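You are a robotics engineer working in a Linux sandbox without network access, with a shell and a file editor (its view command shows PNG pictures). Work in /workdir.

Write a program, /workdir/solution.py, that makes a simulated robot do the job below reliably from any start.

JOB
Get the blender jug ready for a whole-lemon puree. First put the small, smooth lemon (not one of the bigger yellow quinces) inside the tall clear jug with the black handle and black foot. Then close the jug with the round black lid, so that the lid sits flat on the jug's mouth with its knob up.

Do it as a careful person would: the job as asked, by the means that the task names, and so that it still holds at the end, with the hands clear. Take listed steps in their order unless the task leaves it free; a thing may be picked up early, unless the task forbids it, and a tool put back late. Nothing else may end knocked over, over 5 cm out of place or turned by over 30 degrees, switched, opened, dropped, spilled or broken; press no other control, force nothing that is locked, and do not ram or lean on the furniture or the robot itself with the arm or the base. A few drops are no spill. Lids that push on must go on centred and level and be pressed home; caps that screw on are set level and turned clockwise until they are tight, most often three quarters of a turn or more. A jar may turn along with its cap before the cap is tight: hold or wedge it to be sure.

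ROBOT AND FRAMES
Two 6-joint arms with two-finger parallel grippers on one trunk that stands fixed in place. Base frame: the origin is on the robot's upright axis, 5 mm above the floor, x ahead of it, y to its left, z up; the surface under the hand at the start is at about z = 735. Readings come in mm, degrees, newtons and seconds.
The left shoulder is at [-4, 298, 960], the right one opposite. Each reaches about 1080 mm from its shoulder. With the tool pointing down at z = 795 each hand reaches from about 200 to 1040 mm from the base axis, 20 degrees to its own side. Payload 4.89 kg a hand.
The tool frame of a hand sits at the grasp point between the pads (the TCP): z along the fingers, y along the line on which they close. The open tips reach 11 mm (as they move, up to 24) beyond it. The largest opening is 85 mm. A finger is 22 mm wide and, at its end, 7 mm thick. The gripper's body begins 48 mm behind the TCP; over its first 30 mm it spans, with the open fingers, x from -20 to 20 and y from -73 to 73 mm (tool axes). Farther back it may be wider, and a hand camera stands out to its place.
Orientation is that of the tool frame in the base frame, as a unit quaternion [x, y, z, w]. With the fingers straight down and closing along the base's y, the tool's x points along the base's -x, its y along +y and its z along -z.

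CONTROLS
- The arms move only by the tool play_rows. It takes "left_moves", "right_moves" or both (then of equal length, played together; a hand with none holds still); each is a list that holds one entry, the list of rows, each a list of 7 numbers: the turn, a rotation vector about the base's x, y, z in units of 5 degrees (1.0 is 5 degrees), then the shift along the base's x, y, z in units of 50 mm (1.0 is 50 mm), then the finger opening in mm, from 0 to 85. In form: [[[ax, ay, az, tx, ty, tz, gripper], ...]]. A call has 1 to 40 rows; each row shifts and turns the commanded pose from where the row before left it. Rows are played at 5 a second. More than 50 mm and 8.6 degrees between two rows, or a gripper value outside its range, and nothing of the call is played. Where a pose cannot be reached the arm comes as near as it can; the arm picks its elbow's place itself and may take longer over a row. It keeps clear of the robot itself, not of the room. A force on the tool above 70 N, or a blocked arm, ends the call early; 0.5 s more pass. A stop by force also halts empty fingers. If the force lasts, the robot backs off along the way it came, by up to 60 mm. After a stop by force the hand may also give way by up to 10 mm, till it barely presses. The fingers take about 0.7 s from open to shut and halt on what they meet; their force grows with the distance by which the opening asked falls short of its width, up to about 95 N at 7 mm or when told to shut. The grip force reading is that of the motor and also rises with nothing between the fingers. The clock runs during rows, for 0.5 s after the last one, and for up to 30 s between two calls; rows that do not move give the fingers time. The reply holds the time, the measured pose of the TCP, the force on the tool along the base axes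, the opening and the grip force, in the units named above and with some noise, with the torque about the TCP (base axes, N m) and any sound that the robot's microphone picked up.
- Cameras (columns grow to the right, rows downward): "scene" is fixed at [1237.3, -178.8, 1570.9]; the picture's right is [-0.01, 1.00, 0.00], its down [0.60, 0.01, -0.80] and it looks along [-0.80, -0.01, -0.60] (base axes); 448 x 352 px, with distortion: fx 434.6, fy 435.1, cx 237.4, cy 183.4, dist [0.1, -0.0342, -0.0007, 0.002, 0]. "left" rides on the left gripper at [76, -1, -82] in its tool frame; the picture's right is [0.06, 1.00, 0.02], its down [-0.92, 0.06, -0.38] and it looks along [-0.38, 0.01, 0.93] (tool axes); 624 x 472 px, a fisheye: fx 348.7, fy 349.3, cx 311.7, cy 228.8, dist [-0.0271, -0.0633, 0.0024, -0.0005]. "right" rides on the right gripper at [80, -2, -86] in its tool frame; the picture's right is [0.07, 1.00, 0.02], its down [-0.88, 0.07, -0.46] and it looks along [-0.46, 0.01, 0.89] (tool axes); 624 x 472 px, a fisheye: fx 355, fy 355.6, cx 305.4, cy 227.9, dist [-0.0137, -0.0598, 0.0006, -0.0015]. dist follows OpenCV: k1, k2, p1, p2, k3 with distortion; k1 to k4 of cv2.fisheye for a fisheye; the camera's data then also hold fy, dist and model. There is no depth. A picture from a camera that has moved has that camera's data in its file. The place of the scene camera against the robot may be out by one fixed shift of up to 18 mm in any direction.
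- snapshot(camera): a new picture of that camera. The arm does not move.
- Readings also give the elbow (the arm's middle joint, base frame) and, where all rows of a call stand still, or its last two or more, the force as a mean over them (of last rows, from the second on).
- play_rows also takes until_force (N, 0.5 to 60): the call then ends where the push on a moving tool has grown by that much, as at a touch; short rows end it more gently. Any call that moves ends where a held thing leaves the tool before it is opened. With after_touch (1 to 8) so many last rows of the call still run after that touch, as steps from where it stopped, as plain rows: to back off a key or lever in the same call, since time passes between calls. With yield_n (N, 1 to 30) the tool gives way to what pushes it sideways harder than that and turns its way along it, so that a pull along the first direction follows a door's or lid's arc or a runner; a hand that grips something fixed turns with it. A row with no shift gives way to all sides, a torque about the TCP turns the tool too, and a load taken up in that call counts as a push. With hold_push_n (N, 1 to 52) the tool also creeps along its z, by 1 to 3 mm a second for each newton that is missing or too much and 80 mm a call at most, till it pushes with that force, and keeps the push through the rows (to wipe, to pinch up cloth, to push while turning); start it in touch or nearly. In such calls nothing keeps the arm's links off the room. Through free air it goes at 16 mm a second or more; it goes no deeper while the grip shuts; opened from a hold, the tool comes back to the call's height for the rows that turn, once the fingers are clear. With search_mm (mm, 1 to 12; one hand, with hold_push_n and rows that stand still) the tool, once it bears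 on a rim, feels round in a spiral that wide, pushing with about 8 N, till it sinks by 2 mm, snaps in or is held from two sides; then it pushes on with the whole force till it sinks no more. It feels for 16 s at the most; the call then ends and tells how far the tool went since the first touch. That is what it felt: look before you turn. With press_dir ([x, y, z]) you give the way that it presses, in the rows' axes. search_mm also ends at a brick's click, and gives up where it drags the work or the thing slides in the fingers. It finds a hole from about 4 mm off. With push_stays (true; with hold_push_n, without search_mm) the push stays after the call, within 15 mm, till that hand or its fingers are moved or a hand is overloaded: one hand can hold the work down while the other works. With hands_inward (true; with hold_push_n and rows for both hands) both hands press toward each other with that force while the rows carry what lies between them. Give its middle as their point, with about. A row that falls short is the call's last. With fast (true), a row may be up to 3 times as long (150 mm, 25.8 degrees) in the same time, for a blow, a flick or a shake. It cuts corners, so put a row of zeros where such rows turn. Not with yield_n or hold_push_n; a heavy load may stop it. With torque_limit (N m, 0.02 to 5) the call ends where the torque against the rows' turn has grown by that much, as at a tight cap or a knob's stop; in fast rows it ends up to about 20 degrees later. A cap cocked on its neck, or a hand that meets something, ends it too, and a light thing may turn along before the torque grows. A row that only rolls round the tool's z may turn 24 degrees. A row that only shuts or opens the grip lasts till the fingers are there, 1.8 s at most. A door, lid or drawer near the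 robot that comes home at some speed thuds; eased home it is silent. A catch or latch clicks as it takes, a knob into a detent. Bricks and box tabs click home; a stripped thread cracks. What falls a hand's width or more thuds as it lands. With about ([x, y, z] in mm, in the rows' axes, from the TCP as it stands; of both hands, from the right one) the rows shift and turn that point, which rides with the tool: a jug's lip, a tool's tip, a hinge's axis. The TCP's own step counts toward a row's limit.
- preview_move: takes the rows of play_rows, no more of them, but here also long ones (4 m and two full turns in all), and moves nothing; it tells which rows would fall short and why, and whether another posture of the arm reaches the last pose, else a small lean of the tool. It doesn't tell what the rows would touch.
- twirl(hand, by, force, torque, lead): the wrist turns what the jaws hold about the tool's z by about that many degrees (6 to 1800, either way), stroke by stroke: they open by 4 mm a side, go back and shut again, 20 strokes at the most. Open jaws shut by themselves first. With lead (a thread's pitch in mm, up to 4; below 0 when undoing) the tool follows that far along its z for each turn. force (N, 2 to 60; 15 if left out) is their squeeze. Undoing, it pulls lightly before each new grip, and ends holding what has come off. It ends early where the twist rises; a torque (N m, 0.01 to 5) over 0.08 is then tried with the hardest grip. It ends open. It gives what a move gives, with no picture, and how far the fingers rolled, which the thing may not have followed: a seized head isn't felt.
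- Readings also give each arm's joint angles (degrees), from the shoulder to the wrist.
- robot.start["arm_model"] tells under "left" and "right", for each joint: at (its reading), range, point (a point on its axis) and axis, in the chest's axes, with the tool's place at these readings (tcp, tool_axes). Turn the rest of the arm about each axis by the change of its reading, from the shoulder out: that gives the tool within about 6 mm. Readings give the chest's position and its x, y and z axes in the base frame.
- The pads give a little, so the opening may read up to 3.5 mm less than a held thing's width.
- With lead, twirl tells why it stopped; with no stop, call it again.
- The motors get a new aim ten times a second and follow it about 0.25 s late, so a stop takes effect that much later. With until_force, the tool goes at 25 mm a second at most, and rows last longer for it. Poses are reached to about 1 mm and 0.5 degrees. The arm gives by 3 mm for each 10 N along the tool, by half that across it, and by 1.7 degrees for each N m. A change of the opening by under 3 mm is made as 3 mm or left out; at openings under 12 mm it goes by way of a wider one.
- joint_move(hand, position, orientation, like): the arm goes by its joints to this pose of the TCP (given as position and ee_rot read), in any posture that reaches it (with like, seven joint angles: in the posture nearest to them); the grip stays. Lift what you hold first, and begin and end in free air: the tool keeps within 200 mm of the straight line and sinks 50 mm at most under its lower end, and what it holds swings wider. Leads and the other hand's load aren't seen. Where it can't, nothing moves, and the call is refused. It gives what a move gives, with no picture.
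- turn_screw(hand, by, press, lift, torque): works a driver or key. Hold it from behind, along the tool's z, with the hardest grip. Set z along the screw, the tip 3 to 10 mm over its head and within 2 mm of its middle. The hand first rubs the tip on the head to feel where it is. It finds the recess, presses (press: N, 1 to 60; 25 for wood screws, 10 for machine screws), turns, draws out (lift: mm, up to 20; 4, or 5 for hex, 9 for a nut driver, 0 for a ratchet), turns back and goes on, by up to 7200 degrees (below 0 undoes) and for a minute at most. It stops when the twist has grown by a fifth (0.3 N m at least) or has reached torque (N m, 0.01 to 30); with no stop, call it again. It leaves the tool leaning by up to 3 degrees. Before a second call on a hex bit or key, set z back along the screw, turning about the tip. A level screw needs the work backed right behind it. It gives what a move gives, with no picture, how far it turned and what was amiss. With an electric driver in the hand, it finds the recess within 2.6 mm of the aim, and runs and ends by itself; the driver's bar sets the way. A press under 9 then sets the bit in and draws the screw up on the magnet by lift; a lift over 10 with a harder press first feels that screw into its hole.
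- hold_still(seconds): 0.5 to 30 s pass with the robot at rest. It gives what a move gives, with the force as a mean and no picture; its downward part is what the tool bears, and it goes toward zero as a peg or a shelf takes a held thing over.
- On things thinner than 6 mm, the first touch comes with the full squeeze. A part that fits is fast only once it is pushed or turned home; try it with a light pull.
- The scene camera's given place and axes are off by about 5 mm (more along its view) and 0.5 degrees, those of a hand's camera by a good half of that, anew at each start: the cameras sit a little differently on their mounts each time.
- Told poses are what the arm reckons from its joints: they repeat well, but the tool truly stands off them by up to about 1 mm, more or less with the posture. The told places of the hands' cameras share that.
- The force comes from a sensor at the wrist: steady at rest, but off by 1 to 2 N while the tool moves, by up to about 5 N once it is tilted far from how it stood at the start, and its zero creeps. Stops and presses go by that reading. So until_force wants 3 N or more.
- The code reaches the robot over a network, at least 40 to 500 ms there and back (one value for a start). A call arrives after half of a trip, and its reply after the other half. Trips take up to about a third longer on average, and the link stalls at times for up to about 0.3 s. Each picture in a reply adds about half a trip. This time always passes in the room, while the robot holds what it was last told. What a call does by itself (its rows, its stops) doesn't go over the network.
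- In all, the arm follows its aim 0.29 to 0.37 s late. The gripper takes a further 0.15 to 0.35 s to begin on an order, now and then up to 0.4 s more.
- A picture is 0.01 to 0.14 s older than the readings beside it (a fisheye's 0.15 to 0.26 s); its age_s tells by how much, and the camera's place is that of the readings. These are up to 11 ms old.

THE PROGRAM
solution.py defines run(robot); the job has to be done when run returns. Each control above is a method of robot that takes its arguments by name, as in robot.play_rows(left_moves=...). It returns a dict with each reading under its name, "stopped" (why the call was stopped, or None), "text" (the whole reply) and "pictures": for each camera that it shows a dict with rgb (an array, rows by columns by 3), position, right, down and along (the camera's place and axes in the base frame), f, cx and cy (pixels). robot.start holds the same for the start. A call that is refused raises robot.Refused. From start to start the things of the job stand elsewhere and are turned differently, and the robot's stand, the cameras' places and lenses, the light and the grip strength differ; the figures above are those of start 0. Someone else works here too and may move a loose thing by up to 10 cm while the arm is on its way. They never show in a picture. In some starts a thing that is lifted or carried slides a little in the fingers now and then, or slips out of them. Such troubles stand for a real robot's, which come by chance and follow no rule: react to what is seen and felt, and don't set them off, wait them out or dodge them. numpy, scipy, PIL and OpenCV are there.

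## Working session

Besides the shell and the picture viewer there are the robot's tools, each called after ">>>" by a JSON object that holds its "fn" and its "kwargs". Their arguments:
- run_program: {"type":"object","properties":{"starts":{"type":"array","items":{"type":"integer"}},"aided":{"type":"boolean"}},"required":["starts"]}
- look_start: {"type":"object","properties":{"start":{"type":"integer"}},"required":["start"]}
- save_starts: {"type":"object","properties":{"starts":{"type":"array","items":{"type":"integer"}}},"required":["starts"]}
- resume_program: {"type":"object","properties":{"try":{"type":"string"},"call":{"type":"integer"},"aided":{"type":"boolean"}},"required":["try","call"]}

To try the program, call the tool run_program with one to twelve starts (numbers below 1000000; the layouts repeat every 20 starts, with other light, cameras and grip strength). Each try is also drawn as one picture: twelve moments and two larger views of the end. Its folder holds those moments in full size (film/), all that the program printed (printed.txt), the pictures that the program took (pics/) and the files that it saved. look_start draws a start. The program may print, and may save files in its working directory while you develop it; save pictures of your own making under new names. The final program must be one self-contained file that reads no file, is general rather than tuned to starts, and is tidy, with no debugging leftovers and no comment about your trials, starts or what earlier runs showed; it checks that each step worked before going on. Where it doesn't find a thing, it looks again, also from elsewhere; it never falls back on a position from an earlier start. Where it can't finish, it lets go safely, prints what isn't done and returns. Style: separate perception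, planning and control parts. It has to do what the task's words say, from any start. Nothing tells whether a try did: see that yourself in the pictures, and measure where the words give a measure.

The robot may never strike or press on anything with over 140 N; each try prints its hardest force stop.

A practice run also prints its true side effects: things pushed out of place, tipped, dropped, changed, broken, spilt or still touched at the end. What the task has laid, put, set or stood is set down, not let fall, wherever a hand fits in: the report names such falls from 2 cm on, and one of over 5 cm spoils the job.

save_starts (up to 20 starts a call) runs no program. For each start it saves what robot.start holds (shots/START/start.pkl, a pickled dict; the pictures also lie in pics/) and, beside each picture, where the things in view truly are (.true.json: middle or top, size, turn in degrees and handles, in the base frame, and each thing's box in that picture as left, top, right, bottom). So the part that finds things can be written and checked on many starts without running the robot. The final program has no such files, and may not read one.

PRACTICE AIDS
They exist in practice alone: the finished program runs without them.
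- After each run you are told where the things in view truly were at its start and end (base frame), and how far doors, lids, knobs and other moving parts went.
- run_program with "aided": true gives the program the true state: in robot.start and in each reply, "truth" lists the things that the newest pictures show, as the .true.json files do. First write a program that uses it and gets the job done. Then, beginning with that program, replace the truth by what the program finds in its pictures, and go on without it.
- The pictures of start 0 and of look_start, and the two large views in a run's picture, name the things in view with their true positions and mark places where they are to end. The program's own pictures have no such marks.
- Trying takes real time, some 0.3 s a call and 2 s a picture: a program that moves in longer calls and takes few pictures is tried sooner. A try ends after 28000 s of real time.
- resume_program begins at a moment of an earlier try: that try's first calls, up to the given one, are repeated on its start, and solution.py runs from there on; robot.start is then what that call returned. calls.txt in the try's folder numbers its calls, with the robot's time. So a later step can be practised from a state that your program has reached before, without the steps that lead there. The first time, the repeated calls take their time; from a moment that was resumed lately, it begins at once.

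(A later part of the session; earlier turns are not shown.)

View /workdir/v/a.jpg

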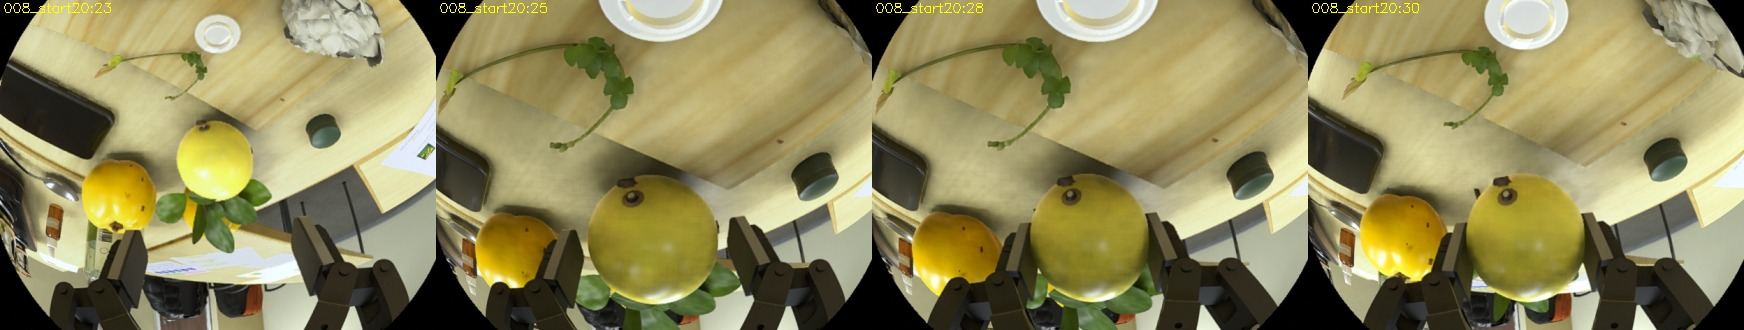

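```bash
cd /workdir && ls && cat build.sh && wc -l src/*.py && cat src/a_head.py src/b_perception.py
```

```text
build.sh
dev
pics
runs
shots
solution.py
src
start0
v
#!/bin/sh
cd /workdir; if [ "$1" = final ]; then cat src/[a-e]_*.py > solution.py; else cat src/[a-e]_*.py src/z_dev.py > solution.py; fi; python3 -c "import solution"; rm -rf __pycache__
   95 src/a_head.py
  537 src/b_perception.py
  207 src/c_planning.py
  117 src/d_control.py
  379 src/e_task.py
   73 src/z_dev.py
 1408 total
"""Put the lemon into the blender jug, then close the jug with its lid.

Lengths are in mm, angles in degrees and forces in N, all in the base frame
unless a name or a docstring says otherwise.
"""
from dataclasses import dataclass, field, replace
from functools import cached_property

import cv2
import numpy as np
from scipy import ndimage
from scipy.optimize import least_squares
from scipy.spatial import cKDTree
from scipy.spatial.transform import Rotation

HANDS = ("left", "right")
SIDE = {"left": 1, "right": -1}
OTHER = {"left": "right", "right": "left"}
UP = np.array([0.0, 0.0, 1.0])
FULL_OPENING = 85.0

# Proportions of the blender, in lid radii. They say where to start looking and feeling.
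LID_EDGE_HEIGHT = 0.24   # the lid's edge above its underside
LID_HEIGHT = 0.53        # the knob's top above the underside
LID_PLUG_DEPTH = 0.165   # the part that enters the mouth
KNOB_WIDTH = 0.71
MOUTH_RADIUS = 0.94
JUG_HEIGHT = 2.77
FOOT_RADIUS = 0.69
FOOT_HEIGHT = 0.36
HUB_RADIUS = 0.39        # the steel disc in the jug's floor
LEMON_RADIUS = 0.405


def unit(vectors):
    vectors = np.asarray(vectors, float)
    return vectors / np.maximum(np.linalg.norm(vectors, axis=-1, keepdims=True), 1e-9)


def heading(azimuth):
    """Level unit vector(s) at the given azimuth(s)."""
    angle = np.radians(azimuth)
    return np.stack([np.cos(angle), np.sin(angle), np.zeros_like(angle)], axis=-1)


def azimuth_of(vector):
    return float(np.degrees(np.arctan2(vector[1], vector[0])))


def at_height(point, height):
    return np.array([point[0], point[1], height], float)


def level_distance(a, b):
    return np.linalg.norm((np.asarray(a) - np.asarray(b))[..., :2], axis=-1)


def plane_axes(normal):
    """Two unit vectors (rows) across the normal."""
    first = unit(np.cross([0.0, 1.0, 0.0], normal))
    return np.array([first, np.cross(normal, first)])


def box_points(xs, ys, zs):
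    return np.stack(np.meshgrid(xs, ys, zs, indexing="ij"), axis=-1).reshape(-1, 3).astype(float)


@dataclass
class Pose:
    position: np.ndarray
    rotation: Rotation

    @property
    def lean(self):
        """How far the fingers point off straight down."""
        return float(np.degrees(np.arccos(np.clip(-self.rotation.as_matrix()[2, 2], -1, 1))))

    def to_base(self, points):
        return self.position + self.rotation.apply(np.array(points, float))

    def inverse(self):
        return Pose(-self.rotation.inv().apply(self.position), self.rotation.inv())

    def shifted(self, shift):
        return Pose(self.position + shift, self.rotation)

    def offset(self, tool_shift):
        return Pose(self.to_base(tool_shift), self.rotation)


def tip_reach(opening):
    """How far the finger tips stand out beyond the TCP; they swing on an arc."""
    return float(np.interp(opening, [0, 30, 50, 70, 85], [24, 23.5, 21.5, 17, 11]))


# ----------------------------------------------------------------------------
# Perception
# ----------------------------------------------------------------------------

class View:
    """A picture with its camera model. Layers are looked up by points in space."""

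    def __init__(self, picture):
        self.rgb = cv2.GaussianBlur(np.asarray(picture["rgb"], np.float32), (0, 0), 0.7)
        self.position = np.array(picture["position"], float)
        self.axes = unit([picture["right"], picture["down"], picture["along"]])
        self.focal = np.array([picture["f"], picture.get("fy", picture["f"])])
        self.middle = np.array([picture["cx"], picture["cy"]])
        self.dist = np.r_[picture.get("dist", []), np.zeros(5)]
        self.fisheye = picture.get("model") == "fisheye"
        self.usable = np.ones(self.rgb.shape[:2], np.uint8)

    def project(self, points):
        """Pixels of the points, and whether they lie inside the lens's field."""
        local = (np.asarray(points, float) - self.position) @ self.axes.T
        across = np.maximum(np.hypot(local[..., 0], local[..., 1]), 1e-9)
        angle = np.arctan2(across, local[..., 2])
        limit = 1.05 if self.fisheye else 0.75
        way = local[..., :2] / across[..., None]
        theta = np.minimum(angle, limit + 0.15)[..., None]
        if self.fisheye:
            ideal = way * theta * np.polyval([*self.dist[3::-1], 1], theta ** 2)
        else:
            k1, k2, p1, p2, k3 = self.dist[:5]
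            flat, r2 = way * np.tan(theta), np.tan(theta) ** 2
            ideal = (flat * (np.polyval([k3, k2, k1, 1], r2) + 2 * (flat @ [p2, p1])[..., None])
                     + r2 * [p2, p1])
        return ideal * self.focal + self.middle, angle < limit

    def hide(self, points):
        """Rule out the part of the picture that a convex body covers."""
        hull = cv2.convexHull(np.round(self.project(points)[0]).astype(np.int32))
        cv2.fillConvexPoly(self.usable, hull, 0)
        cv2.polylines(self.usable, [hull], True, 0, 24)

    def hide_gripper(self, tool, opening):
        pad, tip = opening / 2, tip_reach(opening)
        for side in (-1, 1):
            finger = box_points([-11, 11], [side * pad, side * (pad + 8)], [tip, tip - 38])
            pivot = box_points([-15, 15], [side * (pad + 33)], [tip - 45, tip - 58])
            root = box_points([-20, 20], [side * 8, side * 73], [-70])
            self.hide(tool.to_base(np.vstack([finger, pivot])))
            self.hide(tool.to_base(np.vstack([finger[1::2], pivot, root])))
        self.hide(tool.to_base(box_points([-20, 20], [-40, 0, 40], [-60, -80])))

    def sample(self, layer, points):
        """The named layer at the points, NaN where they are not in view."""
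        pixels, in_field = self.project(points)
        places = [pixels[..., 1], pixels[..., 0]]
        values = ndimage.map_coordinates(getattr(self, layer), places, order=1, mode="nearest")
        values[(ndimage.map_coordinates(self.usable, places, order=0) == 0) | ~in_field] = np.nan
        return values

    @cached_property
    def brightness(self):
        """About 1 on the light worktop, whatever the exposure."""
        value = self.rgb.max(axis=2)
        return value / np.float32(max(np.percentile(value, 88), 1.0))

    @cached_property
    def black(self):
        saturation = np.ptp(self.rgb, axis=2) / (self.rgb.max(axis=2) + 60)
        return np.clip((0.68 - self.brightness) / 0.25, 0, 1) * np.clip((0.32 - saturation) / 0.14, 0, 1)

    @cached_property
    def whiteness(self):
        return self.rgb.min(axis=2) * self.brightness / np.maximum(self.rgb.max(axis=2), 1)

    @cached_property
    def shade(self):
        """Steps up by the same amount behind tinted glass, on any background."""
        return -np.log(self.rgb.mean(axis=2) + 15)

    @cached_property
    def green(self):
        return np.log((self.rgb[..., 1] + 25) / (self.rgb[..., 0] + 25))

    @cached_property
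    def yellow(self):
        ratio = np.log((self.rgb[..., :2].min(axis=2) + 25) / (self.rgb[..., 2] + 25))
        return np.clip(ratio - 3.5 * np.maximum(self.green - 0.07, 0), -0.1, 1.3)


@dataclass
class Shot:
    """A hand camera's picture, with the pose and opening of that hand."""
    picture: dict
    tool: Pose
    opening: float

    def view(self, mount):
        view = View(self.picture)
        view.position += self.tool.rotation.apply(mount)
        view.hide_gripper(self.tool, self.opening)
        return view


def mount_error(shots):
    """How far (tool axes) a hand camera truly sits from its told place, judged by the open finger pads."""
    sightings = [(View(shot.picture), shot.tool, shot.opening) for shot in shots]

    def contrast(errors):
        best = 0.0
        for view, tool, opening in sightings:
            face, back, tip = opening / 2, opening / 2 + 7.5, tip_reach(opening) - 0.7
            edges = [([10, face + 1.5, tip], [10, back - 1.5, tip], [0.85, 0, 0.55]),
                     ([8, face, tip], [-10, face, tip], [0, -1, 0]),
                     ([-12, face, tip - 3], [-12, face, tip - 28], [0, -1, 0]),
                     ([10, back, tip - 2], [10, back, tip - 7], [0, 1, 0])]
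            shades = []
            for gap in (-0.6, 0.6):
                points = np.vstack([(np.linspace(a, b, 6) + gap * np.array(outward)) * [1, side, 1]
                                    for a, b, outward in edges for side in (-1, 1)])
                shades.append(view.sample("shade", tool.to_base(points) - tool.rotation.apply(errors)[:, None]))
            best = np.fmax(best, shades[0] - shades[1])
        return np.tanh(best).mean(axis=1)

    error = np.zeros(3)
    for span, count in ((12.0, 25), (2.0, 17)):
        errors = error + box_points(*[np.linspace(-span, span, count)] * 3)
        scores = contrast(errors)
        error = errors[np.argmax(scores)]
    return error if scores.max() > 0.35 else np.zeros(3)


@dataclass
class Disc:
    """A circle in space: the lid's edge or the jug's mouth."""
    centre: np.ndarray
    radius: float
    slope: np.ndarray = field(default_factory=lambda: np.zeros(2))
    support: float = 0.0

    @property
    def normal(self):
        return unit([*self.slope, 1.0])

    @property
    def tilt(self):
        return np.degrees(np.arctan(np.linalg.norm(self.slope)))

    def outline(self, eye, count=120):
        outward = heading(np.arange(count) * 360 / count)[:, :2] @ plane_axes(self.normal)
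        return self.centre + self.radius * outward, outward

    def misfit(self, eye, rays):
        depth = (self.centre - eye) @ self.normal / (rays @ self.normal)
        return np.linalg.norm(eye + depth[:, None] * rays - self.centre, axis=1) - self.radius

    def changed(self, change):
        return Disc(self.centre + change[:3], self.radius + change[3], self.slope + change[4:])

    def moved(self, pose):
        normal = pose.rotation.apply(self.normal)
        return Disc(pose.to_base(self.centre), self.radius, normal[:2] / normal[2])


@dataclass
class Ball:
    """A fruit."""
    centre: np.ndarray
    radius: float
    support: float = 0.0

    def outline(self, eye, count=72):
        sight = self.centre - eye
        ratio = min(self.radius ** 2 / (sight @ sight), 0.9)
        outward = heading(np.arange(count) * 360 / count)[:, :2] @ plane_axes(unit(sight))
        return self.centre - ratio * sight + self.radius * np.sqrt(1 - ratio) * outward, outward

    def misfit(self, eye, rays):
        return np.linalg.norm(np.cross(rays, self.centre - eye), axis=1) - self.radius

    def changed(self, change):
        return Ball(self.centre + change[:3], self.radius + change[3])


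@dataclass(frozen=True)
class Edge:
    """How an outline shows: a layer that is higher inside by at least a step.

    A walled outline is hidden wherever the eye looks at the wall below it from outside.
    """
    layer: str
    step: float
    roughness: float
    walled: bool = False


LID_EDGE = Edge("shade", 0.15, 0.8)
GLASS_EDGE = Edge("shade", 0.02, 0.8, walled=True)
FRUIT_EDGE = Edge("yellow", 0.07, 1.3)


def edge_rays(view, shape, edge, reach):
    """Rays to the steps found across the shape's outline, and how many places were in view."""
    points, outward = shape.outline(view.position)
    pixel = np.linalg.norm(shape.centre - view.position) / view.focal[0]
    count = int(np.ceil(max(2 * reach / pixel, 4))) + 3
    offsets = np.arange(-count, count + 1) * pixel / 2
    along = unit(np.roll(points, 1, axis=0) - np.roll(points, -1, axis=0))
    probes = points[:, None] + offsets[:, None] * outward[:, None]
    profile = np.mean([view.sample(edge.layer, probes + k * pixel * along[:, None])
                       for k in (-1.5, 0, 1.5)], axis=0)
    seen = ~np.isnan(profile).any(axis=1)
    if edge.walled:
        seen &= np.sum((view.position - points) * outward, axis=1) < 0
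    steps, offsets = profile[seen, :-6] - profile[seen, 6:], offsets[3:-3]
    best = np.argmax(steps, axis=1)
    rows, inner = np.arange(len(best)), np.clip(best, 1, len(offsets) - 2)
    before, peak, after = (steps[rows, inner + k] for k in (-1, 0, 1))
< truncated lines 353-388 >
...+ grid @ plane_axes(normal)
    image = ndimage.gaussian_filter(view.sample(edge.layer, points), 1.0, truncate=2.0)
    slopes = np.nan_to_num(np.array(np.gradient(image)))
    slopes /= np.linalg.norm(slopes, axis=0) + edge.step / 2
    distance = np.linalg.norm(grid, axis=-1)
    best = (centre, radii[0], -1.0)
    for radius in radii:
        crop = slice(half - int(radius / cell) - 2, half + int(radius / cell) + 3)
        ring = np.maximum(1 - np.abs(distance[crop, crop] - radius) / cell, 0)
        kernel = -unit(grid[crop, crop]) * (ring / ring.sum())[..., None]
        score = sum(cv2.filter2D(slopes[k], -1, kernel[..., k], borderType=cv2.BORDER_CONSTANT)
                    for k in range(2))
        score[distance > window] = -1
        at = np.unravel_index(np.argmax(score), score.shape)
        if score[at] > best[2]:
            best = (points[at], float(radius), float(score[at]))
    return best


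class PlanView:
    """A level grid on which the layers of several views are merged."""

    def __init__(self, low, high, cell):
        self.cell = cell
        xs, ys = (np.arange(a, b, cell) for a, b in zip(low[:2], high[:2]))
        self.points = box_points(xs, ys, [0]).reshape(len(xs), len(ys), 3)

    def merge(self, views, layer, height):
        """The layer at that height; steep and near views count most. NaN where unseen."""
        points = self.points + height * UP
        total, weights = 0.0, 0.0
        for view in views:
            values = view.sample(layer, points)
            distance = np.linalg.norm(points - view.position, axis=-1)
            weight = ~np.isnan(values) * ((view.position[2] - height) / distance) ** 4 / distance
            total, weights = total + weight * np.nan_to_num(values), weights + weight
        return np.where(weights > 0, total / np.maximum(weights, 1e-30), np.nan)

    def ring_mean(self, image, inner, outer, facing=None):
        """The mean over a ring round each cell, or over the sixth of it at an azimuth."""
        steps = np.arange(-int(outer / self.cell), int(outer / self.cell) + 1) * self.cell
        offsets = box_points(steps, steps, [0]).reshape(len(steps), len(steps), 3)
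        distance = np.linalg.norm(offsets, axis=-1)
        kernel = ((distance >= inner) & (distance <= outer)).astype(float)
        if facing is not None:
            kernel *= unit(offsets) @ heading(facing) > 0.86
        seen = cv2.filter2D(1.0 - np.isnan(image), -1, kernel)
        total = cv2.filter2D(np.nan_to_num(image), -1, kernel)
        return np.where(seen > 0.5 * kernel.sum(), total / np.maximum(seen, 1), np.nan)

    def peaks(self, score, height, spacing, least):
        """Local maxima as (point, score), best first."""
        score = np.nan_to_num(score)
        tops = (score == ndimage.maximum_filter(score, int(2 * spacing / self.cell))) & (score > least)
        return sorted(zip(self.points[tops] + height * UP, score[tops]), key=lambda peak: -peak[1])


def worktop_plan():
    return PlanView((150, -900), (1200, 900), 5.0)


def local_plan(centre, half_width):
    return PlanView(centre - half_width, centre + half_width, 4.0)


def best_views(views, shape, count):
    """The views that show the shape most fully and steeply."""
    def quality(view):
        seen = np.mean(~np.isnan(view.sample("shade", shape.outline(view.position)[0])))
        return seen ** 3 * unit(view.position - shape.centre)[2]
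    return sorted(views, key=quality, reverse=True)[:count]


def inside_values(view, shape, layer, extent=0.85):
    """The layer's values over the face of a shape."""
    points, _ = shape.outline(view.position)
    middle = points.mean(axis=0)
    shares = extent * np.sqrt(np.linspace(0.01, 1, 24))
    values = view.sample(layer, middle + shares[:, None, None] * (points - middle))
    values = values[~np.isnan(values)]
    return values if len(values) else np.zeros(1)


def is_lid(views, disc):
    return (disc.support > 0.55 and 55 < disc.radius < 95
            and max(inside_values(view, disc, "black").mean() for view in views) > 0.7)


def find_lid(views, heights):
    """Sweep level planes through the views for the plainest black disc."""
    plan, guesses = worktop_plan(), []
    for height in heights:
        black = plan.merge(views, "black", height)
        for radius in (63.0, 71.0, 79.0):
            score = plan.ring_mean(black, 0, radius - 4) - plan.ring_mean(black, radius + 4, radius + 22)
            guesses += [(value, Disc(point, radius)) for point, value in plan.peaks(score, height, 60, 0.4)]
    guesses.sort(key=lambda guess: -guess[0])
    tried, lids = [], []
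    for value, guess in guesses:
        if len(tried) < 6 and all(np.linalg.norm(guess.centre - other) > 50 for other in tried):
            tried.append(guess.centre)
            nearest = best_views(views, guess, 4)
            disc = fit_outline(guess, nearest, LID_EDGE, [30, 30, 40, 15, 0, 0], (14.0, 8.0, 4.0))
            if is_lid(nearest, disc):
                lids.append((value * disc.support, disc))
    return max(lids, key=lambda lid: lid[0])[1] if lids else None


def find_jug_feet(views, worktop, lid_radius, plan):
    """Places, best first, where a dark ring with a steel middle stands on the worktop."""
    height, foot, hub = worktop + FOOT_HEIGHT * lid_radius, FOOT_RADIUS * lid_radius, HUB_RADIUS * lid_radius
    bright, white = (plan.merge(views, layer, height) for layer in ("brightness", "whiteness"))
    middle, sectors = plan.ring_mean(white, 0, 0.9 * hub), []
    for facing in np.arange(0.0, 360.0, 60.0):
        darker = (plan.ring_mean(bright, 1.2 * foot, 1.6 * foot, facing)
                  - plan.ring_mean(bright, 1.15 * hub, 0.95 * foot, facing))
        whiter = middle - plan.ring_mean(white, 1.15 * hub, 0.95 * foot, facing)
        sectors.append(np.nan_to_num(np.minimum(darker, whiter)))
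    score = np.sort(sectors, axis=0)[:4].mean(axis=0)
    return plan.peaks(score, height, 60, 0.04)[:3]


def measure_disc(views, guess, edge, window):
    """Place, height and size of a level circle from views taken side by side."""
    radii = np.arange(0.82 * guess.radius, 1.18 * guess.radius, 1.0)
    circles = [search_circle(view, edge, guess.centre, UP, radii, window) for view in views]
    centre, radius = cross_circles(views, circles)
    if abs(centre[2] - guess.centre[2]) > 60:
        return replace(guess, support=0.0)
    return fit_outline(Disc(centre, radius), views, edge, [10, 10, 15, 5, 0, 0], (2.5, 1.5))


def cross_circles(views, circles):
    """The centre where the sights to the circles cross, and the radius at that distance."""
    across = [np.eye(3) - np.outer(*[unit(circle[0] - view.position)] * 2) for view, circle in zip(views, circles)]
    centre = np.linalg.lstsq(sum(across), sum(a @ view.position for a, view in zip(across, views)), rcond=None)[0]
    radii = [radius * np.linalg.norm(centre - view.position) / np.linalg.norm(point - view.position)
             for view, (point, radius, _) in zip(views, circles)]
    return centre, float(np.median(radii))


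def track_disc(view, disc, edge, window):
    """Where a circle of about that height, tilt and size is now."""
    radii = disc.radius * np.arange(0.94, 1.07, 0.02)
    centre, radius, _ = search_circle(view, edge, disc.centre, disc.normal, radii, window)
    found = fit_outline(Disc(centre, radius, disc.slope), [view], edge, [10, 10, 0, 2, 0, 0], (2.5, 1.5))
    return replace(found, radius=disc.radius)


def foot_share(views, mouth, worktop):
    """How much of a dark foot shows straight under a mouth."""
    size = mouth.radius / MOUTH_RADIUS
    foot = Disc(at_height(mouth.centre, worktop + FOOT_HEIGHT * size), 0.85 * FOOT_RADIUS * size)
    return np.mean([view.sample("brightness", foot.outline(view.position)[0]) < 0.6 for view in views])


def track_mouth(views, mouth, worktop):
    """Where the jug's mouth is now, if it stands within a hand's width of where it was."""
    shifts = [np.zeros(3), *(80 * heading(np.arange(0.0, 360.0, 45.0)))]
    found = [track_disc(view, replace(mouth, centre=mouth.centre + shift), GLASS_EDGE, 48.0)
             for view in views for shift in shifts]
    return max(found, key=lambda disc: disc.support + min(foot_share(views, disc, worktop), 0.6))


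def is_mouth(views, disc, worktop, lid_radius):
    """Whether a circle suits the lid in size and height, and stands over a dark foot."""
    return (disc.support > 0.45 and abs(disc.radius / lid_radius - MOUTH_RADIUS) < 0.08
            and abs((disc.centre[2] - worktop) / lid_radius - JUG_HEIGHT) < 0.5
            and foot_share(views, disc, worktop) > 0.35)


def fit_tilted_lid(views, guess):
    """The place and tilt of the lid's edge, whose size is known."""
    return fit_outline(guess, views, LID_EDGE, [10, 10, 6, 0.2, 0.15, 0.15], (14.0, 8.0, 4.0, 2.0))


def find_fruit(views, worktop, plan):
    """Round yellow things that lie on the worktop."""
    height, fruit = worktop + 32.0, []
    yellow = plan.merge(views, "yellow", height)
    score = plan.ring_mean(yellow, 0, 24) - np.nanmedian(yellow)
    for point, _ in plan.peaks(score, height, 22, 0.1)[:24]:
        view, *others = best_views(views, Ball(point, 36.0), 3)
        centre, radius, _ = search_circle(view, FRUIT_EDGE, point, unit(view.position - point),
                                          np.arange(20.0, 50.0, 1.5), 24.0)
        ball = fit_outline(Ball(centre, radius), [view], FRUIT_EDGE, [10, 10, 0, 5], (4.0, 3.0))
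        sight = ball.centre - view.position
        scale = (view.position[2] - worktop) / (-sight[2] + ball.radius)
        if ball.support > 0.4:
            resting = Ball(view.position + scale * sight, scale * ball.radius)
            fruit.append(fit_outline(resting, [view, *others], FRUIT_EDGE, [10, 10, 10, 3], (8.0, 5.0, 3.0)))
    fruit.sort(key=lambda ball: -ball.support)
    return [ball for i, ball in enumerate(fruit) if ball.support > 0.35
            and all(level_distance(ball.centre, other.centre) > 25 for other in fruit[:i])]


def measure_ball(views, guess, window=25.0):
    """Place and size of a fruit from views taken side by side."""
    radii = np.arange(0.7 * guess.radius, 1.5 * guess.radius, 1.0)
    circles = [search_circle(view, FRUIT_EDGE, guess.centre, unit(view.position - guess.centre), radii, window)
               for view in views]
    centre, radius = cross_circles(views, circles)
    if np.linalg.norm(centre - guess.centre) > 80:
        return replace(guess, support=0.0)
    return fit_outline(Ball(centre, radius), views, FRUIT_EDGE, [10, 10, 15, 5], (4.0, 3.0))


def track_ball(view, ball, window):
    """Where a fruit of known size is now, across the line of sight."""
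    sight = unit(view.position - ball.centre)
    centre, radius, _ = search_circle(view, FRUIT_EDGE, ball.centre, sight,
                                      ball.radius * np.arange(0.94, 1.1, 0.03), window)
    found = fit_outline(Ball(centre, radius), [view], FRUIT_EDGE, [3, 3, 3, 3], (4.0, 3.0))
    shift = found.centre - ball.centre
    return Ball(found.centre - (shift @ sight) * sight, ball.radius, found.support)


def leaves_came_along(before, after):
    """Whether leaves kept their place in the picture while the hand moved."""
    first, second = ((view.green > 0.1) & (view.brightness < 0.6) & (view.usable > 0) for view in (before, after))
    return first.sum() > 1000 and np.sum(first & second) > 0.7 * np.sum(first | second)


def clutter_points(views, ball, worktop):
    """Points round a fruit that look like something other than bare wood from every side."""
    steps = np.arange(-200.0, 201.0, 4.0)
    points = box_points(steps, steps, np.arange(16.0, 130.0, 4.0)) + at_height(ball.centre, worktop)
    floor = box_points(steps, steps, [0]) + at_height(ball.centre, worktop)
    points = points[np.linalg.norm(points - ball.centre, axis=1) > ball.radius]
    votes = np.zeros(len(points))
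    for view in views:
        if np.isnan(view.sample("yellow", floor)).all():
            continue
        yellow, bright = (view.sample(layer, points) - np.nanmedian(view.sample(layer, floor))
                          for layer in ("yellow", "brightness"))
        dark = bright < -0.4
        odd = (np.abs(yellow) > 0.3) | dark
        sights = points - view.position
        on_fruit = (ball.misfit(view.position, unit(sights)) < 3) & ~dark
        behind = np.linalg.norm(sights, axis=1) > np.linalg.norm(ball.centre - view.position)
        kept = np.isnan(yellow) | np.where(on_fruit, behind, odd)
        points, votes = points[kept], (votes + (odd & ~on_fruit))[kept]
    return points[votes >= 3]


def skin(view, ball):
    """How bright and yellow a fruit's face is, and the shares of it that a dark calyx and leaves cover."""
    bright, yellow, green = (inside_values(view, ball, layer, 0.8) for layer in ("brightness", "yellow", "green"))
    lit = bright >= np.median(bright)
    dark, leafy = bright < 0.62 * np.median(bright[lit]), green > np.median(green[lit]) + 0.04
    return np.median(bright[lit]), np.median(yellow[lit]), np.mean(dark & ~leafy), np.mean(dark & leafy)


def lemon_doubt(views, ball, floor, lemon_radius):
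    """Low for a small, smooth, yellow ball that rests on the floor; over 1 for anything else."""
    bright, yellow, calyx, leaves = np.median([skin(view, ball) for view in views], axis=0)
    gap = ball.centre[2] - ball.radius - floor
    doubts = [abs(ball.radius / lemon_radius - 1) / 0.135, (abs(gap - 6) - 10) / 20, (0.7 - ball.support) / 0.3,
              (0.75 - bright) / 0.25, (0.6 - yellow) / 0.3, min(calyx / 0.04, 0.6), leaves / 0.5]
    return float(np.linalg.norm(np.maximum(doubts, 0)))


def likely_lemons(views, worktop, lemon_radius, plan):
    """The fruit on the plan, the most lemon-like first."""
    return sorted(find_fruit(views, worktop, plan),
                  key=lambda ball: lemon_doubt(best_views(views, ball, 1), ball, worktop, lemon_radius))


def holds_lemon(views, mouth, worktop):
    """Whether views into the jug's mouth show the lemon on its floor."""
    size = mouth.radius / MOUTH_RADIUS
    guess = Ball(at_height(mouth.centre, worktop + (FOOT_HEIGHT + LEMON_RADIUS) * size), LEMON_RADIUS * size)
    ball = measure_ball(views, guess, 35.0)
    return (ball.support > 0.45 and level_distance(ball.centre, mouth.centre) < mouth.radius - 25
            and abs(ball.centre[2] - guess.centre[2]) < 30 and abs(ball.radius / guess.radius - 1) < 0.2
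            and all(inside_values(view, ball, "yellow").mean() > 0.4 for view in views))


def looks_unchanged(before, after, centre, half_width):
    """Whether a level patch is the same in two views."""
    points = local_plan(centre, half_width).points + centre[2] * UP
    first, second = (view.sample("shade", points) for view in (before, after))
    seen = ~np.isnan(first + second)
    return seen.mean() > 0.5 and np.corrcoef(first[seen], second[seen])[0, 1] > 0.9
```

```bash
cd /workdir && sed -n 195,245p src/b_perception.py; cat src/c_planning.py src/d_control.py
```

```text
LID_EDGE = Edge("shade", 0.15, 0.8)
GLASS_EDGE = Edge("shade", 0.02, 0.8, walled=True)
FRUIT_EDGE = Edge("yellow", 0.07, 1.3)


def edge_rays(view, shape, edge, reach):
    """Rays to the steps found across the shape's outline, and how many places were in view."""
    points, outward = shape.outline(view.position)
    pixel = np.linalg.norm(shape.centre - view.position) / view.focal[0]
    count = int(np.ceil(max(2 * reach / pixel, 4))) + 3
    offsets = np.arange(-count, count + 1) * pixel / 2
    along = unit(np.roll(points, 1, axis=0) - np.roll(points, -1, axis=0))
    probes = points[:, None] + offsets[:, None] * outward[:, None]
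    profile = np.mean([view.sample(edge.layer, probes + k * pixel * along[:, None])
                       for k in (-1.5, 0, 1.5)], axis=0)
    seen = ~np.isnan(profile).any(axis=1)
    if edge.walled:
        seen &= np.sum((view.position - points) * outward, axis=1) < 0
    steps, offsets = profile[seen, :-6] - profile[seen, 6:], offsets[3:-3]
    best = np.argmax(steps, axis=1)
    rows, inner = np.arange(len(best)), np.clip(best, 1, len(offsets) - 2)
    before, peak, after = (steps[rows, inner + k] for k in (-1, 0, 1))
    place = offsets[inner] + pixel / 4 * (before - after) / np.minimum(before - 2 * peak + after, -1e-6)
    found = (best == inner) & (peak > edge.step)
    hits = points[seen] + place[:, None] * outward[seen]
    return unit(hits[found] - view.position), int(seen.sum())


def fit_outline(shape, views, edge, leeway, reaches=(6.0, 3.0, 2.0)):
    """Fit a shape to its outline in the views. Leeway says how sure each parameter already is."""
    leeway = np.asarray(leeway, float)
    scales = [max(edge.roughness, 0.8 * np.linalg.norm(shape.centre - v.position) / v.focal[0])
              for v in views]
    change, fitted = np.zeros(len(leeway)), shape
    for reach in reaches:
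        found = [edge_rays(view, fitted, edge, reach) for view in views]

        def misfits(candidate):
            return np.concatenate([candidate.misfit(view.position, rays) / scale
                                   for view, (rays, _), scale in zip(views, found, scales)])

        def residuals(trial):
            errors = misfits(shape.changed(trial * leeway))
            return np.r_[np.sign(errors) * np.sqrt(np.log1p(errors ** 2)), trial]

        change = least_squares(residuals, change, max_nfev=30).x
        fitted = shape.changed(change * leeway)
    in_view = max(sum(count for _, count in found), 0.35 * len(shape.outline(views[0].position)[0]))
    return replace(fitted, support=float(np.sum(np.abs(misfits(fitted)) < 1.5) / in_view))


# ----------------------------------------------------------------------------
# Planning
# ----------------------------------------------------------------------------

LEMON_IN_TOOL = np.array([0.0, 0.0, 9.0])
APPROACH = 100.0
HOVER = 120.0


class Chain:
    """One arm's kinematics, to tell what it reaches with room to spare in every joint."""

    def __init__(self, start, hand):
        model = start["arm_model"][hand]
        origin, frame = np.array(start["chest position"], float), np.array(start["chest axes"], float)
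        used = np.linalg.norm(model["axis"], axis=1) > 0.5
        self.rest = np.radians(model["at"])[used]
        self.limits = np.radians(np.array(model["range"])[used] + [7, -7]).T
        self.points = origin + np.array(model["point"])[used] @ frame
        self.axes = unit(np.array(model["axis"])[used] @ frame)
        self.tool = Pose(origin + np.array(model["tcp"]) @ frame,
                         Rotation.from_matrix((np.array(model["tool_axes"]) @ frame).T))
        self.shoulder = self.points[0]

    def forward(self, joints):
        """The tool's pose and the Jacobian, with lengths in units of 300 mm."""
        turn, shift, points, axes = np.eye(3), np.zeros(3), [], []
        steps = Rotation.from_rotvec(self.axes * (joints - self.rest)[:, None]).as_matrix()
        for point, axis, step in zip(self.points, self.axes, steps):
            points.append(turn @ point + shift)
            axes.append(turn @ axis)
            shift, turn = shift + turn @ (point - step @ point), turn @ step
        tool = Pose(turn @ self.tool.position + shift, Rotation.from_matrix(turn) * self.tool.rotation)
        return tool, np.hstack([np.cross(axes, tool.position - points) / 300, axes]).T

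    def reaches(self, *poses):
        joints = self.rest
        for pose in poses:
            for _ in range(40):
                tool, jacobian = self.forward(joints)
                error = np.r_[(pose.position - tool.position) / 300,
                              (pose.rotation * tool.rotation.inv()).as_rotvec()]
                if np.linalg.norm(error) < 2e-3:
                    break
                step = np.linalg.solve(jacobian.T @ jacobian + 1e-3 * np.eye(len(joints)), jacobian.T @ error)
                joints = np.clip(joints + step / max(1, np.abs(step).max() / 0.3), *self.limits)
            else:
                return False
        return True


def tool_rotation(azimuth=180.0, lean=0.0):
    """Fingers down and closing along a level line, the camera toward the azimuth, the wrist leaning that way."""
    return Rotation.from_euler("ZY", [azimuth - 180, 180 - lean], degrees=True)


def poses_between(start, end, step):
    """Even steps to the end pose that never wind the wrist past half a turn."""
    rest = tool_rotation()
    first, last = ((pose.rotation * rest.inv()).as_rotvec() for pose in (start, end))
    shift = end.position - start.position
    count = int(np.ceil(max(np.linalg.norm(shift) / step, np.degrees(np.linalg.norm(last - first)) / 8, 1)))
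    return [Pose(start.position + share * shift, Rotation.from_rotvec(first + share * (last - first)) * rest)
            for share in np.arange(1, count + 1) / count]


def homeward(chain, point):
    return azimuth_of(chain.shoulder - point)


def raised(chain, pose, height):
    """The pose lifted to that height at least, and drawn in toward the shoulder where reach demands."""
    high = Pose(at_height(pose.position, max(height, pose.position[2])), pose.rotation)
    inward = heading(homeward(chain, pose.position))
    return next((near for near in (high.shifted(pull * inward) for pull in range(0, 300, 15))
                 if chain.reaches(near)), high)


def route(chain, start, end, safe_height):
    """Waypoints to the end pose; longer ways lead over everything that stands on the worktop."""
    far = level_distance(start.position, end.position) > 135
    height = safe_height if far else min(safe_height, max(start.position[2], end.position[2]))
    return [raised(chain, start, height), raised(chain, end, height), end]


def poses_over(chain, target, offsets, most_lean=48):
    """Poses at the offsets (tool axes) from a target, as upright as the arm's reach allows, or None."""
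    for lean in range(0, most_lean + 1, 4):
        poses = [Pose(target, tool_rotation(homeward(chain, target), lean)).offset(shift) for shift in offsets]
        if chain.reaches(*poses):
            return poses
    return None


def pose_down_on(chain, point):
    """The most upright pose in which the arm comes straight down on a point, or None."""
    for lean in range(0, 21, 4):
        pose = Pose(point, tool_rotation(homeward(chain, point), lean))
        if chain.reaches(pose.shifted(HOVER * UP), pose):
            return pose
    return None


def pose_aside(chain, hand, things, height):
    """A pose over the worktop, out of the other hand's way to the things, with the first of them in view."""
    side = SIDE[hand]
    place = np.array([things[0][0] - 40, side * (max(side * thing[1] for thing in things) + 310), height])
    return raised(chain, Pose(place, tool_rotation(120 * side, 8)), height)


def hand_parts(opening, closed):
    """Points (tool frame) on the fingers, open and closed, and on the rest of the hand."""
    tip, parts = tip_reach(closed), []
    for side in (-1, 1):
        pads = box_points([-11, 0, 11], side * np.linspace(closed / 2, opening / 2 + 8, 3), tip - np.arange(0, 41, 8))
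        links = box_points([-17, 0, 17], side * np.linspace(20, 72, 5), np.arange(-30, -80, -12))
        parts += [pads, links]
    camera = box_points(np.arange(35, 96, 12), [-18, 0, 18], [-68, -85, -102])
    plug = box_points([-40, -55, -70], [-18, 0, 18], [-75, -90, -105])
    wrist = np.vstack([45 * heading(np.arange(0.0, 360.0, 45.0)) - back * UP for back in range(80, 260, 25)])
    return parts + [camera, plug, wrist]


def jug_points(mouth, worktop):
    rim, _ = mouth.outline(mouth.centre, 48)
    return np.vstack([rim - drop * UP for drop in np.arange(0, mouth.centre[2] - worktop, 10)])


def clearest_grasp(chain, poses, parts, obstacles, floor):
    """The reachable grasp whose hand keeps clearest of the obstacles on its way in, or None."""
    tree = cKDTree(obstacles)
    swept = [np.vstack([part - back * UP for back in (0, 20, 45, 90)]) for part in parts]

    def cost(pose):
        total = 0.0
        for part in swept:
            points = pose.to_base(part)
            gaps = np.minimum(tree.query(points, distance_upper_bound=40)[0], 40)
            total += np.exp(-gaps.min() / 8) + 3 * np.mean(np.exp(-gaps / 8)) + max(floor - points[:, 2].min(), 0)
        camera_side, _, fingers = pose.rotation.as_matrix().T
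        twist = 1 - unit(camera_side[:2]) @ heading(homeward(chain, pose.position))[:2]
        return total + 0.1 * twist + 0.5 * (1 + fingers[2])

    for pose in sorted(poses, key=cost):
        unwound = (pose.rotation * tool_rotation().inv()).magnitude() < np.radians(150)
        if unwound and chain.reaches(pose.offset([0, 0, -APPROACH]), pose):
            return pose
    return None


def lemon_opening(lemon):
    return min(FULL_OPENING, 2 * lemon.radius + 13)


def plan_lemon_grasp(chain, lemon, obstacles, worktop):
    poses = [Pose(lemon.centre + abs(lean) / 15 * UP, tool_rotation(azimuth, lean)).offset(-LEMON_IN_TOOL)
             for azimuth in range(0, 360, 6) for lean in (0, 16, 32, -32)]
    parts = hand_parts(lemon_opening(lemon), 2 * lemon.radius - 5)
    return clearest_grasp(chain, poses, parts, obstacles, worktop + 4)


def knob_opening(lid):
    return min(FULL_OPENING, KNOB_WIDTH * lid.radius + 18)


def knob_top(lid):
    return lid.centre + (LID_HEIGHT - LID_EDGE_HEIGHT) * lid.radius * lid.normal


def levelling(disc):
    """The rotation that makes a disc level."""
    return Rotation.from_rotvec(unit(np.cross(disc.normal, UP)) * np.radians(disc.tilt))


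def plan_lid_grasp(chain, lid, least_lean, obstacles, worktop):
    """The hand leans on the knob at least as much as it must over the jug."""
    poses = [Pose(knob_top(lid), levelling(lid).inv() * tool_rotation(azimuth, lean))
             for azimuth in range(0, 360, 10) for lean in np.arange(least_lean, 25, 8)]
    parts = hand_parts(knob_opening(lid), KNOB_WIDTH * lid.radius)
    return clearest_grasp(chain, poses, parts, obstacles, worktop)


def seated_lid(mouth, lid):
    """Where the lid's edge is when the lid sits on the mouth."""
    return Disc(mouth.centre + (LID_EDGE_HEIGHT - LID_PLUG_DEPTH) * lid.radius * UP, lid.radius)


def entry_depth(mouth, opening, lean):
    """How far below the rim the TCP may go before the finger links or the camera near the glass."""
    room = mouth.radius - 4.5 - opening / 2
    links = np.interp(room, [12, 22, 31, 37, 42], [0, 12, 21, 27, 40])
    camera = 68 * np.cos(np.radians(lean)) - 95 * np.sin(np.radians(lean)) - 14
    return float(min(links, camera))


def handover_poses(giver, height):
    """The giver's and the taker's pose on the lemon: they face each other, their closing lines crossed."""
    side, place = SIDE[giver], np.array([640.0, 0.0, height])
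    rotations = tool_rotation(-90 * side, -66), Rotation.from_euler("x", 66 * side, degrees=True) * tool_rotation()
    return [Pose(place, rotation).offset(-LEMON_IN_TOOL) for rotation in rotations]


def sits_flat(lid, mouth):
    seat = seated_lid(mouth, lid)
    return lid.tilt < 2.5 and level_distance(lid.centre, seat.centre) < 7 and abs(lid.centre - seat.centre)[2] < 5


# ----------------------------------------------------------------------------
# Control
# ----------------------------------------------------------------------------

class Trouble(Exception):
    """A step did not work out."""


def require(value, complaint):
    if not value:
        raise Trouble(complaint)
    return value


@dataclass
class Load:
    """What a hand holds: the pose at which it can be set down, and the opening that lets it go."""
    rest: Pose
    release: float


class Arm:
    """One arm with its gripper and camera. Both arms share the latest readings."""

    def __init__(self, robot, readings, hand):
        self.robot, self.readings, self.hand = robot, readings, hand
        self.chain = Chain(robot.start, hand)
        self.grip = FULL_OPENING
        self.mount = np.zeros(3)
        self.way_out = None
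        self.load = None

    def reading(self, name):
        return np.array(self.readings[f"{self.hand}_{name}"], float)

    @property
    def pose(self):
        return Pose(self.reading("position"), Rotation.from_quat(self.reading("ee_rot")))

    @property
    def opening(self):
        return float(self.reading("opening"))

    def grips(self):
        return self.opening > 25 and self.reading("finger_force") > 6

    def shoot(self):
        return Shot(self.robot.snapshot(camera=self.hand)["pictures"][self.hand], self.pose, self.opening)

    def look(self):
        return self.shoot().view(self.mount)

    def play(self, poses, **options):
        """Play one row for each pose. Returns why that was stopped, or None."""
        rows = [[*((after.rotation * before.rotation.inv()).as_rotvec(degrees=True) / 5).tolist(),
                 *((after.position - before.position) / 50).tolist(), float(self.grip)]
                for before, after in zip([self.pose, *poses], poses)]
        for first in range(0, len(rows), 40):
            try:
                reply = self.robot.play_rows(**{f"{self.hand}_moves": [rows[first:first + 40]]}, **options)
            except self.robot.Refused as refusal:
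                raise Trouble(f"a move was refused: {refusal}") from refusal
            self.readings.update(reply)
            if self.load and not self.grips():
                self.load = None
                raise Trouble(f"the {self.hand} hand has lost what it held")
            if reply["stopped"]:
                return reply["stopped"]
        return None

    def short_of(self, pose):
        return float(np.linalg.norm(self.pose.position - pose.position))

    def move(self, *waypoints, step=None):
        """Go through free air and come to rest."""
        for remaining in (waypoints, waypoints[-1:]):
            poses = [self.pose]
            for waypoint in remaining:
                poses += poses_between(poses[-1], waypoint, step or (25.0 if self.load else 45.0))
            stopped = self.play(poses[1:] + poses[-1:] * 2)
            require(not stopped, f"the {self.hand} arm was {stopped}")
            if self.short_of(waypoints[-1]) < 3:
                return
        require(self.short_of(waypoints[-1]) < 8, f"the {self.hand} arm fell short of its aim")

    def feel_toward(self, pose, force):
        """Go slowly until something pushes back. Returns whether it did."""
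        self.way_out = self.way_out or self.pose
        return self.play(poses_between(self.pose, pose, 5.0), until_force=force) is not None

    def withdraw(self):
        """Go back to where the hand began to feel its way."""
        if self.way_out:
            self.move(self.way_out, step=12.0)
        self.way_out = None

    def press_down(self, force, **options):
        """Press, then ease off again. Given search_mm, the tool first feels round for a seat."""
        self.play([self.pose] * 8, hold_push_n=force, press_dir=[0, 0, -1], **options)
        self.play([self.pose.shifted(0.25 * force * UP)] * 3)

        self.grip = float(np.clip(opening, 0, FULL_OPENING))
        self.play([self.pose] * 3)

    def squeeze(self, width, force):
        """Close on a thing of about that width, step by step, until the grip has that force."""
        for short in (8, 11, 14, 17):
            self.set_grip(width - short)
            if self.reading("finger_force") > force:
                break

    def release(self, opening):
        self.load = None
        self.set_grip(opening)
```

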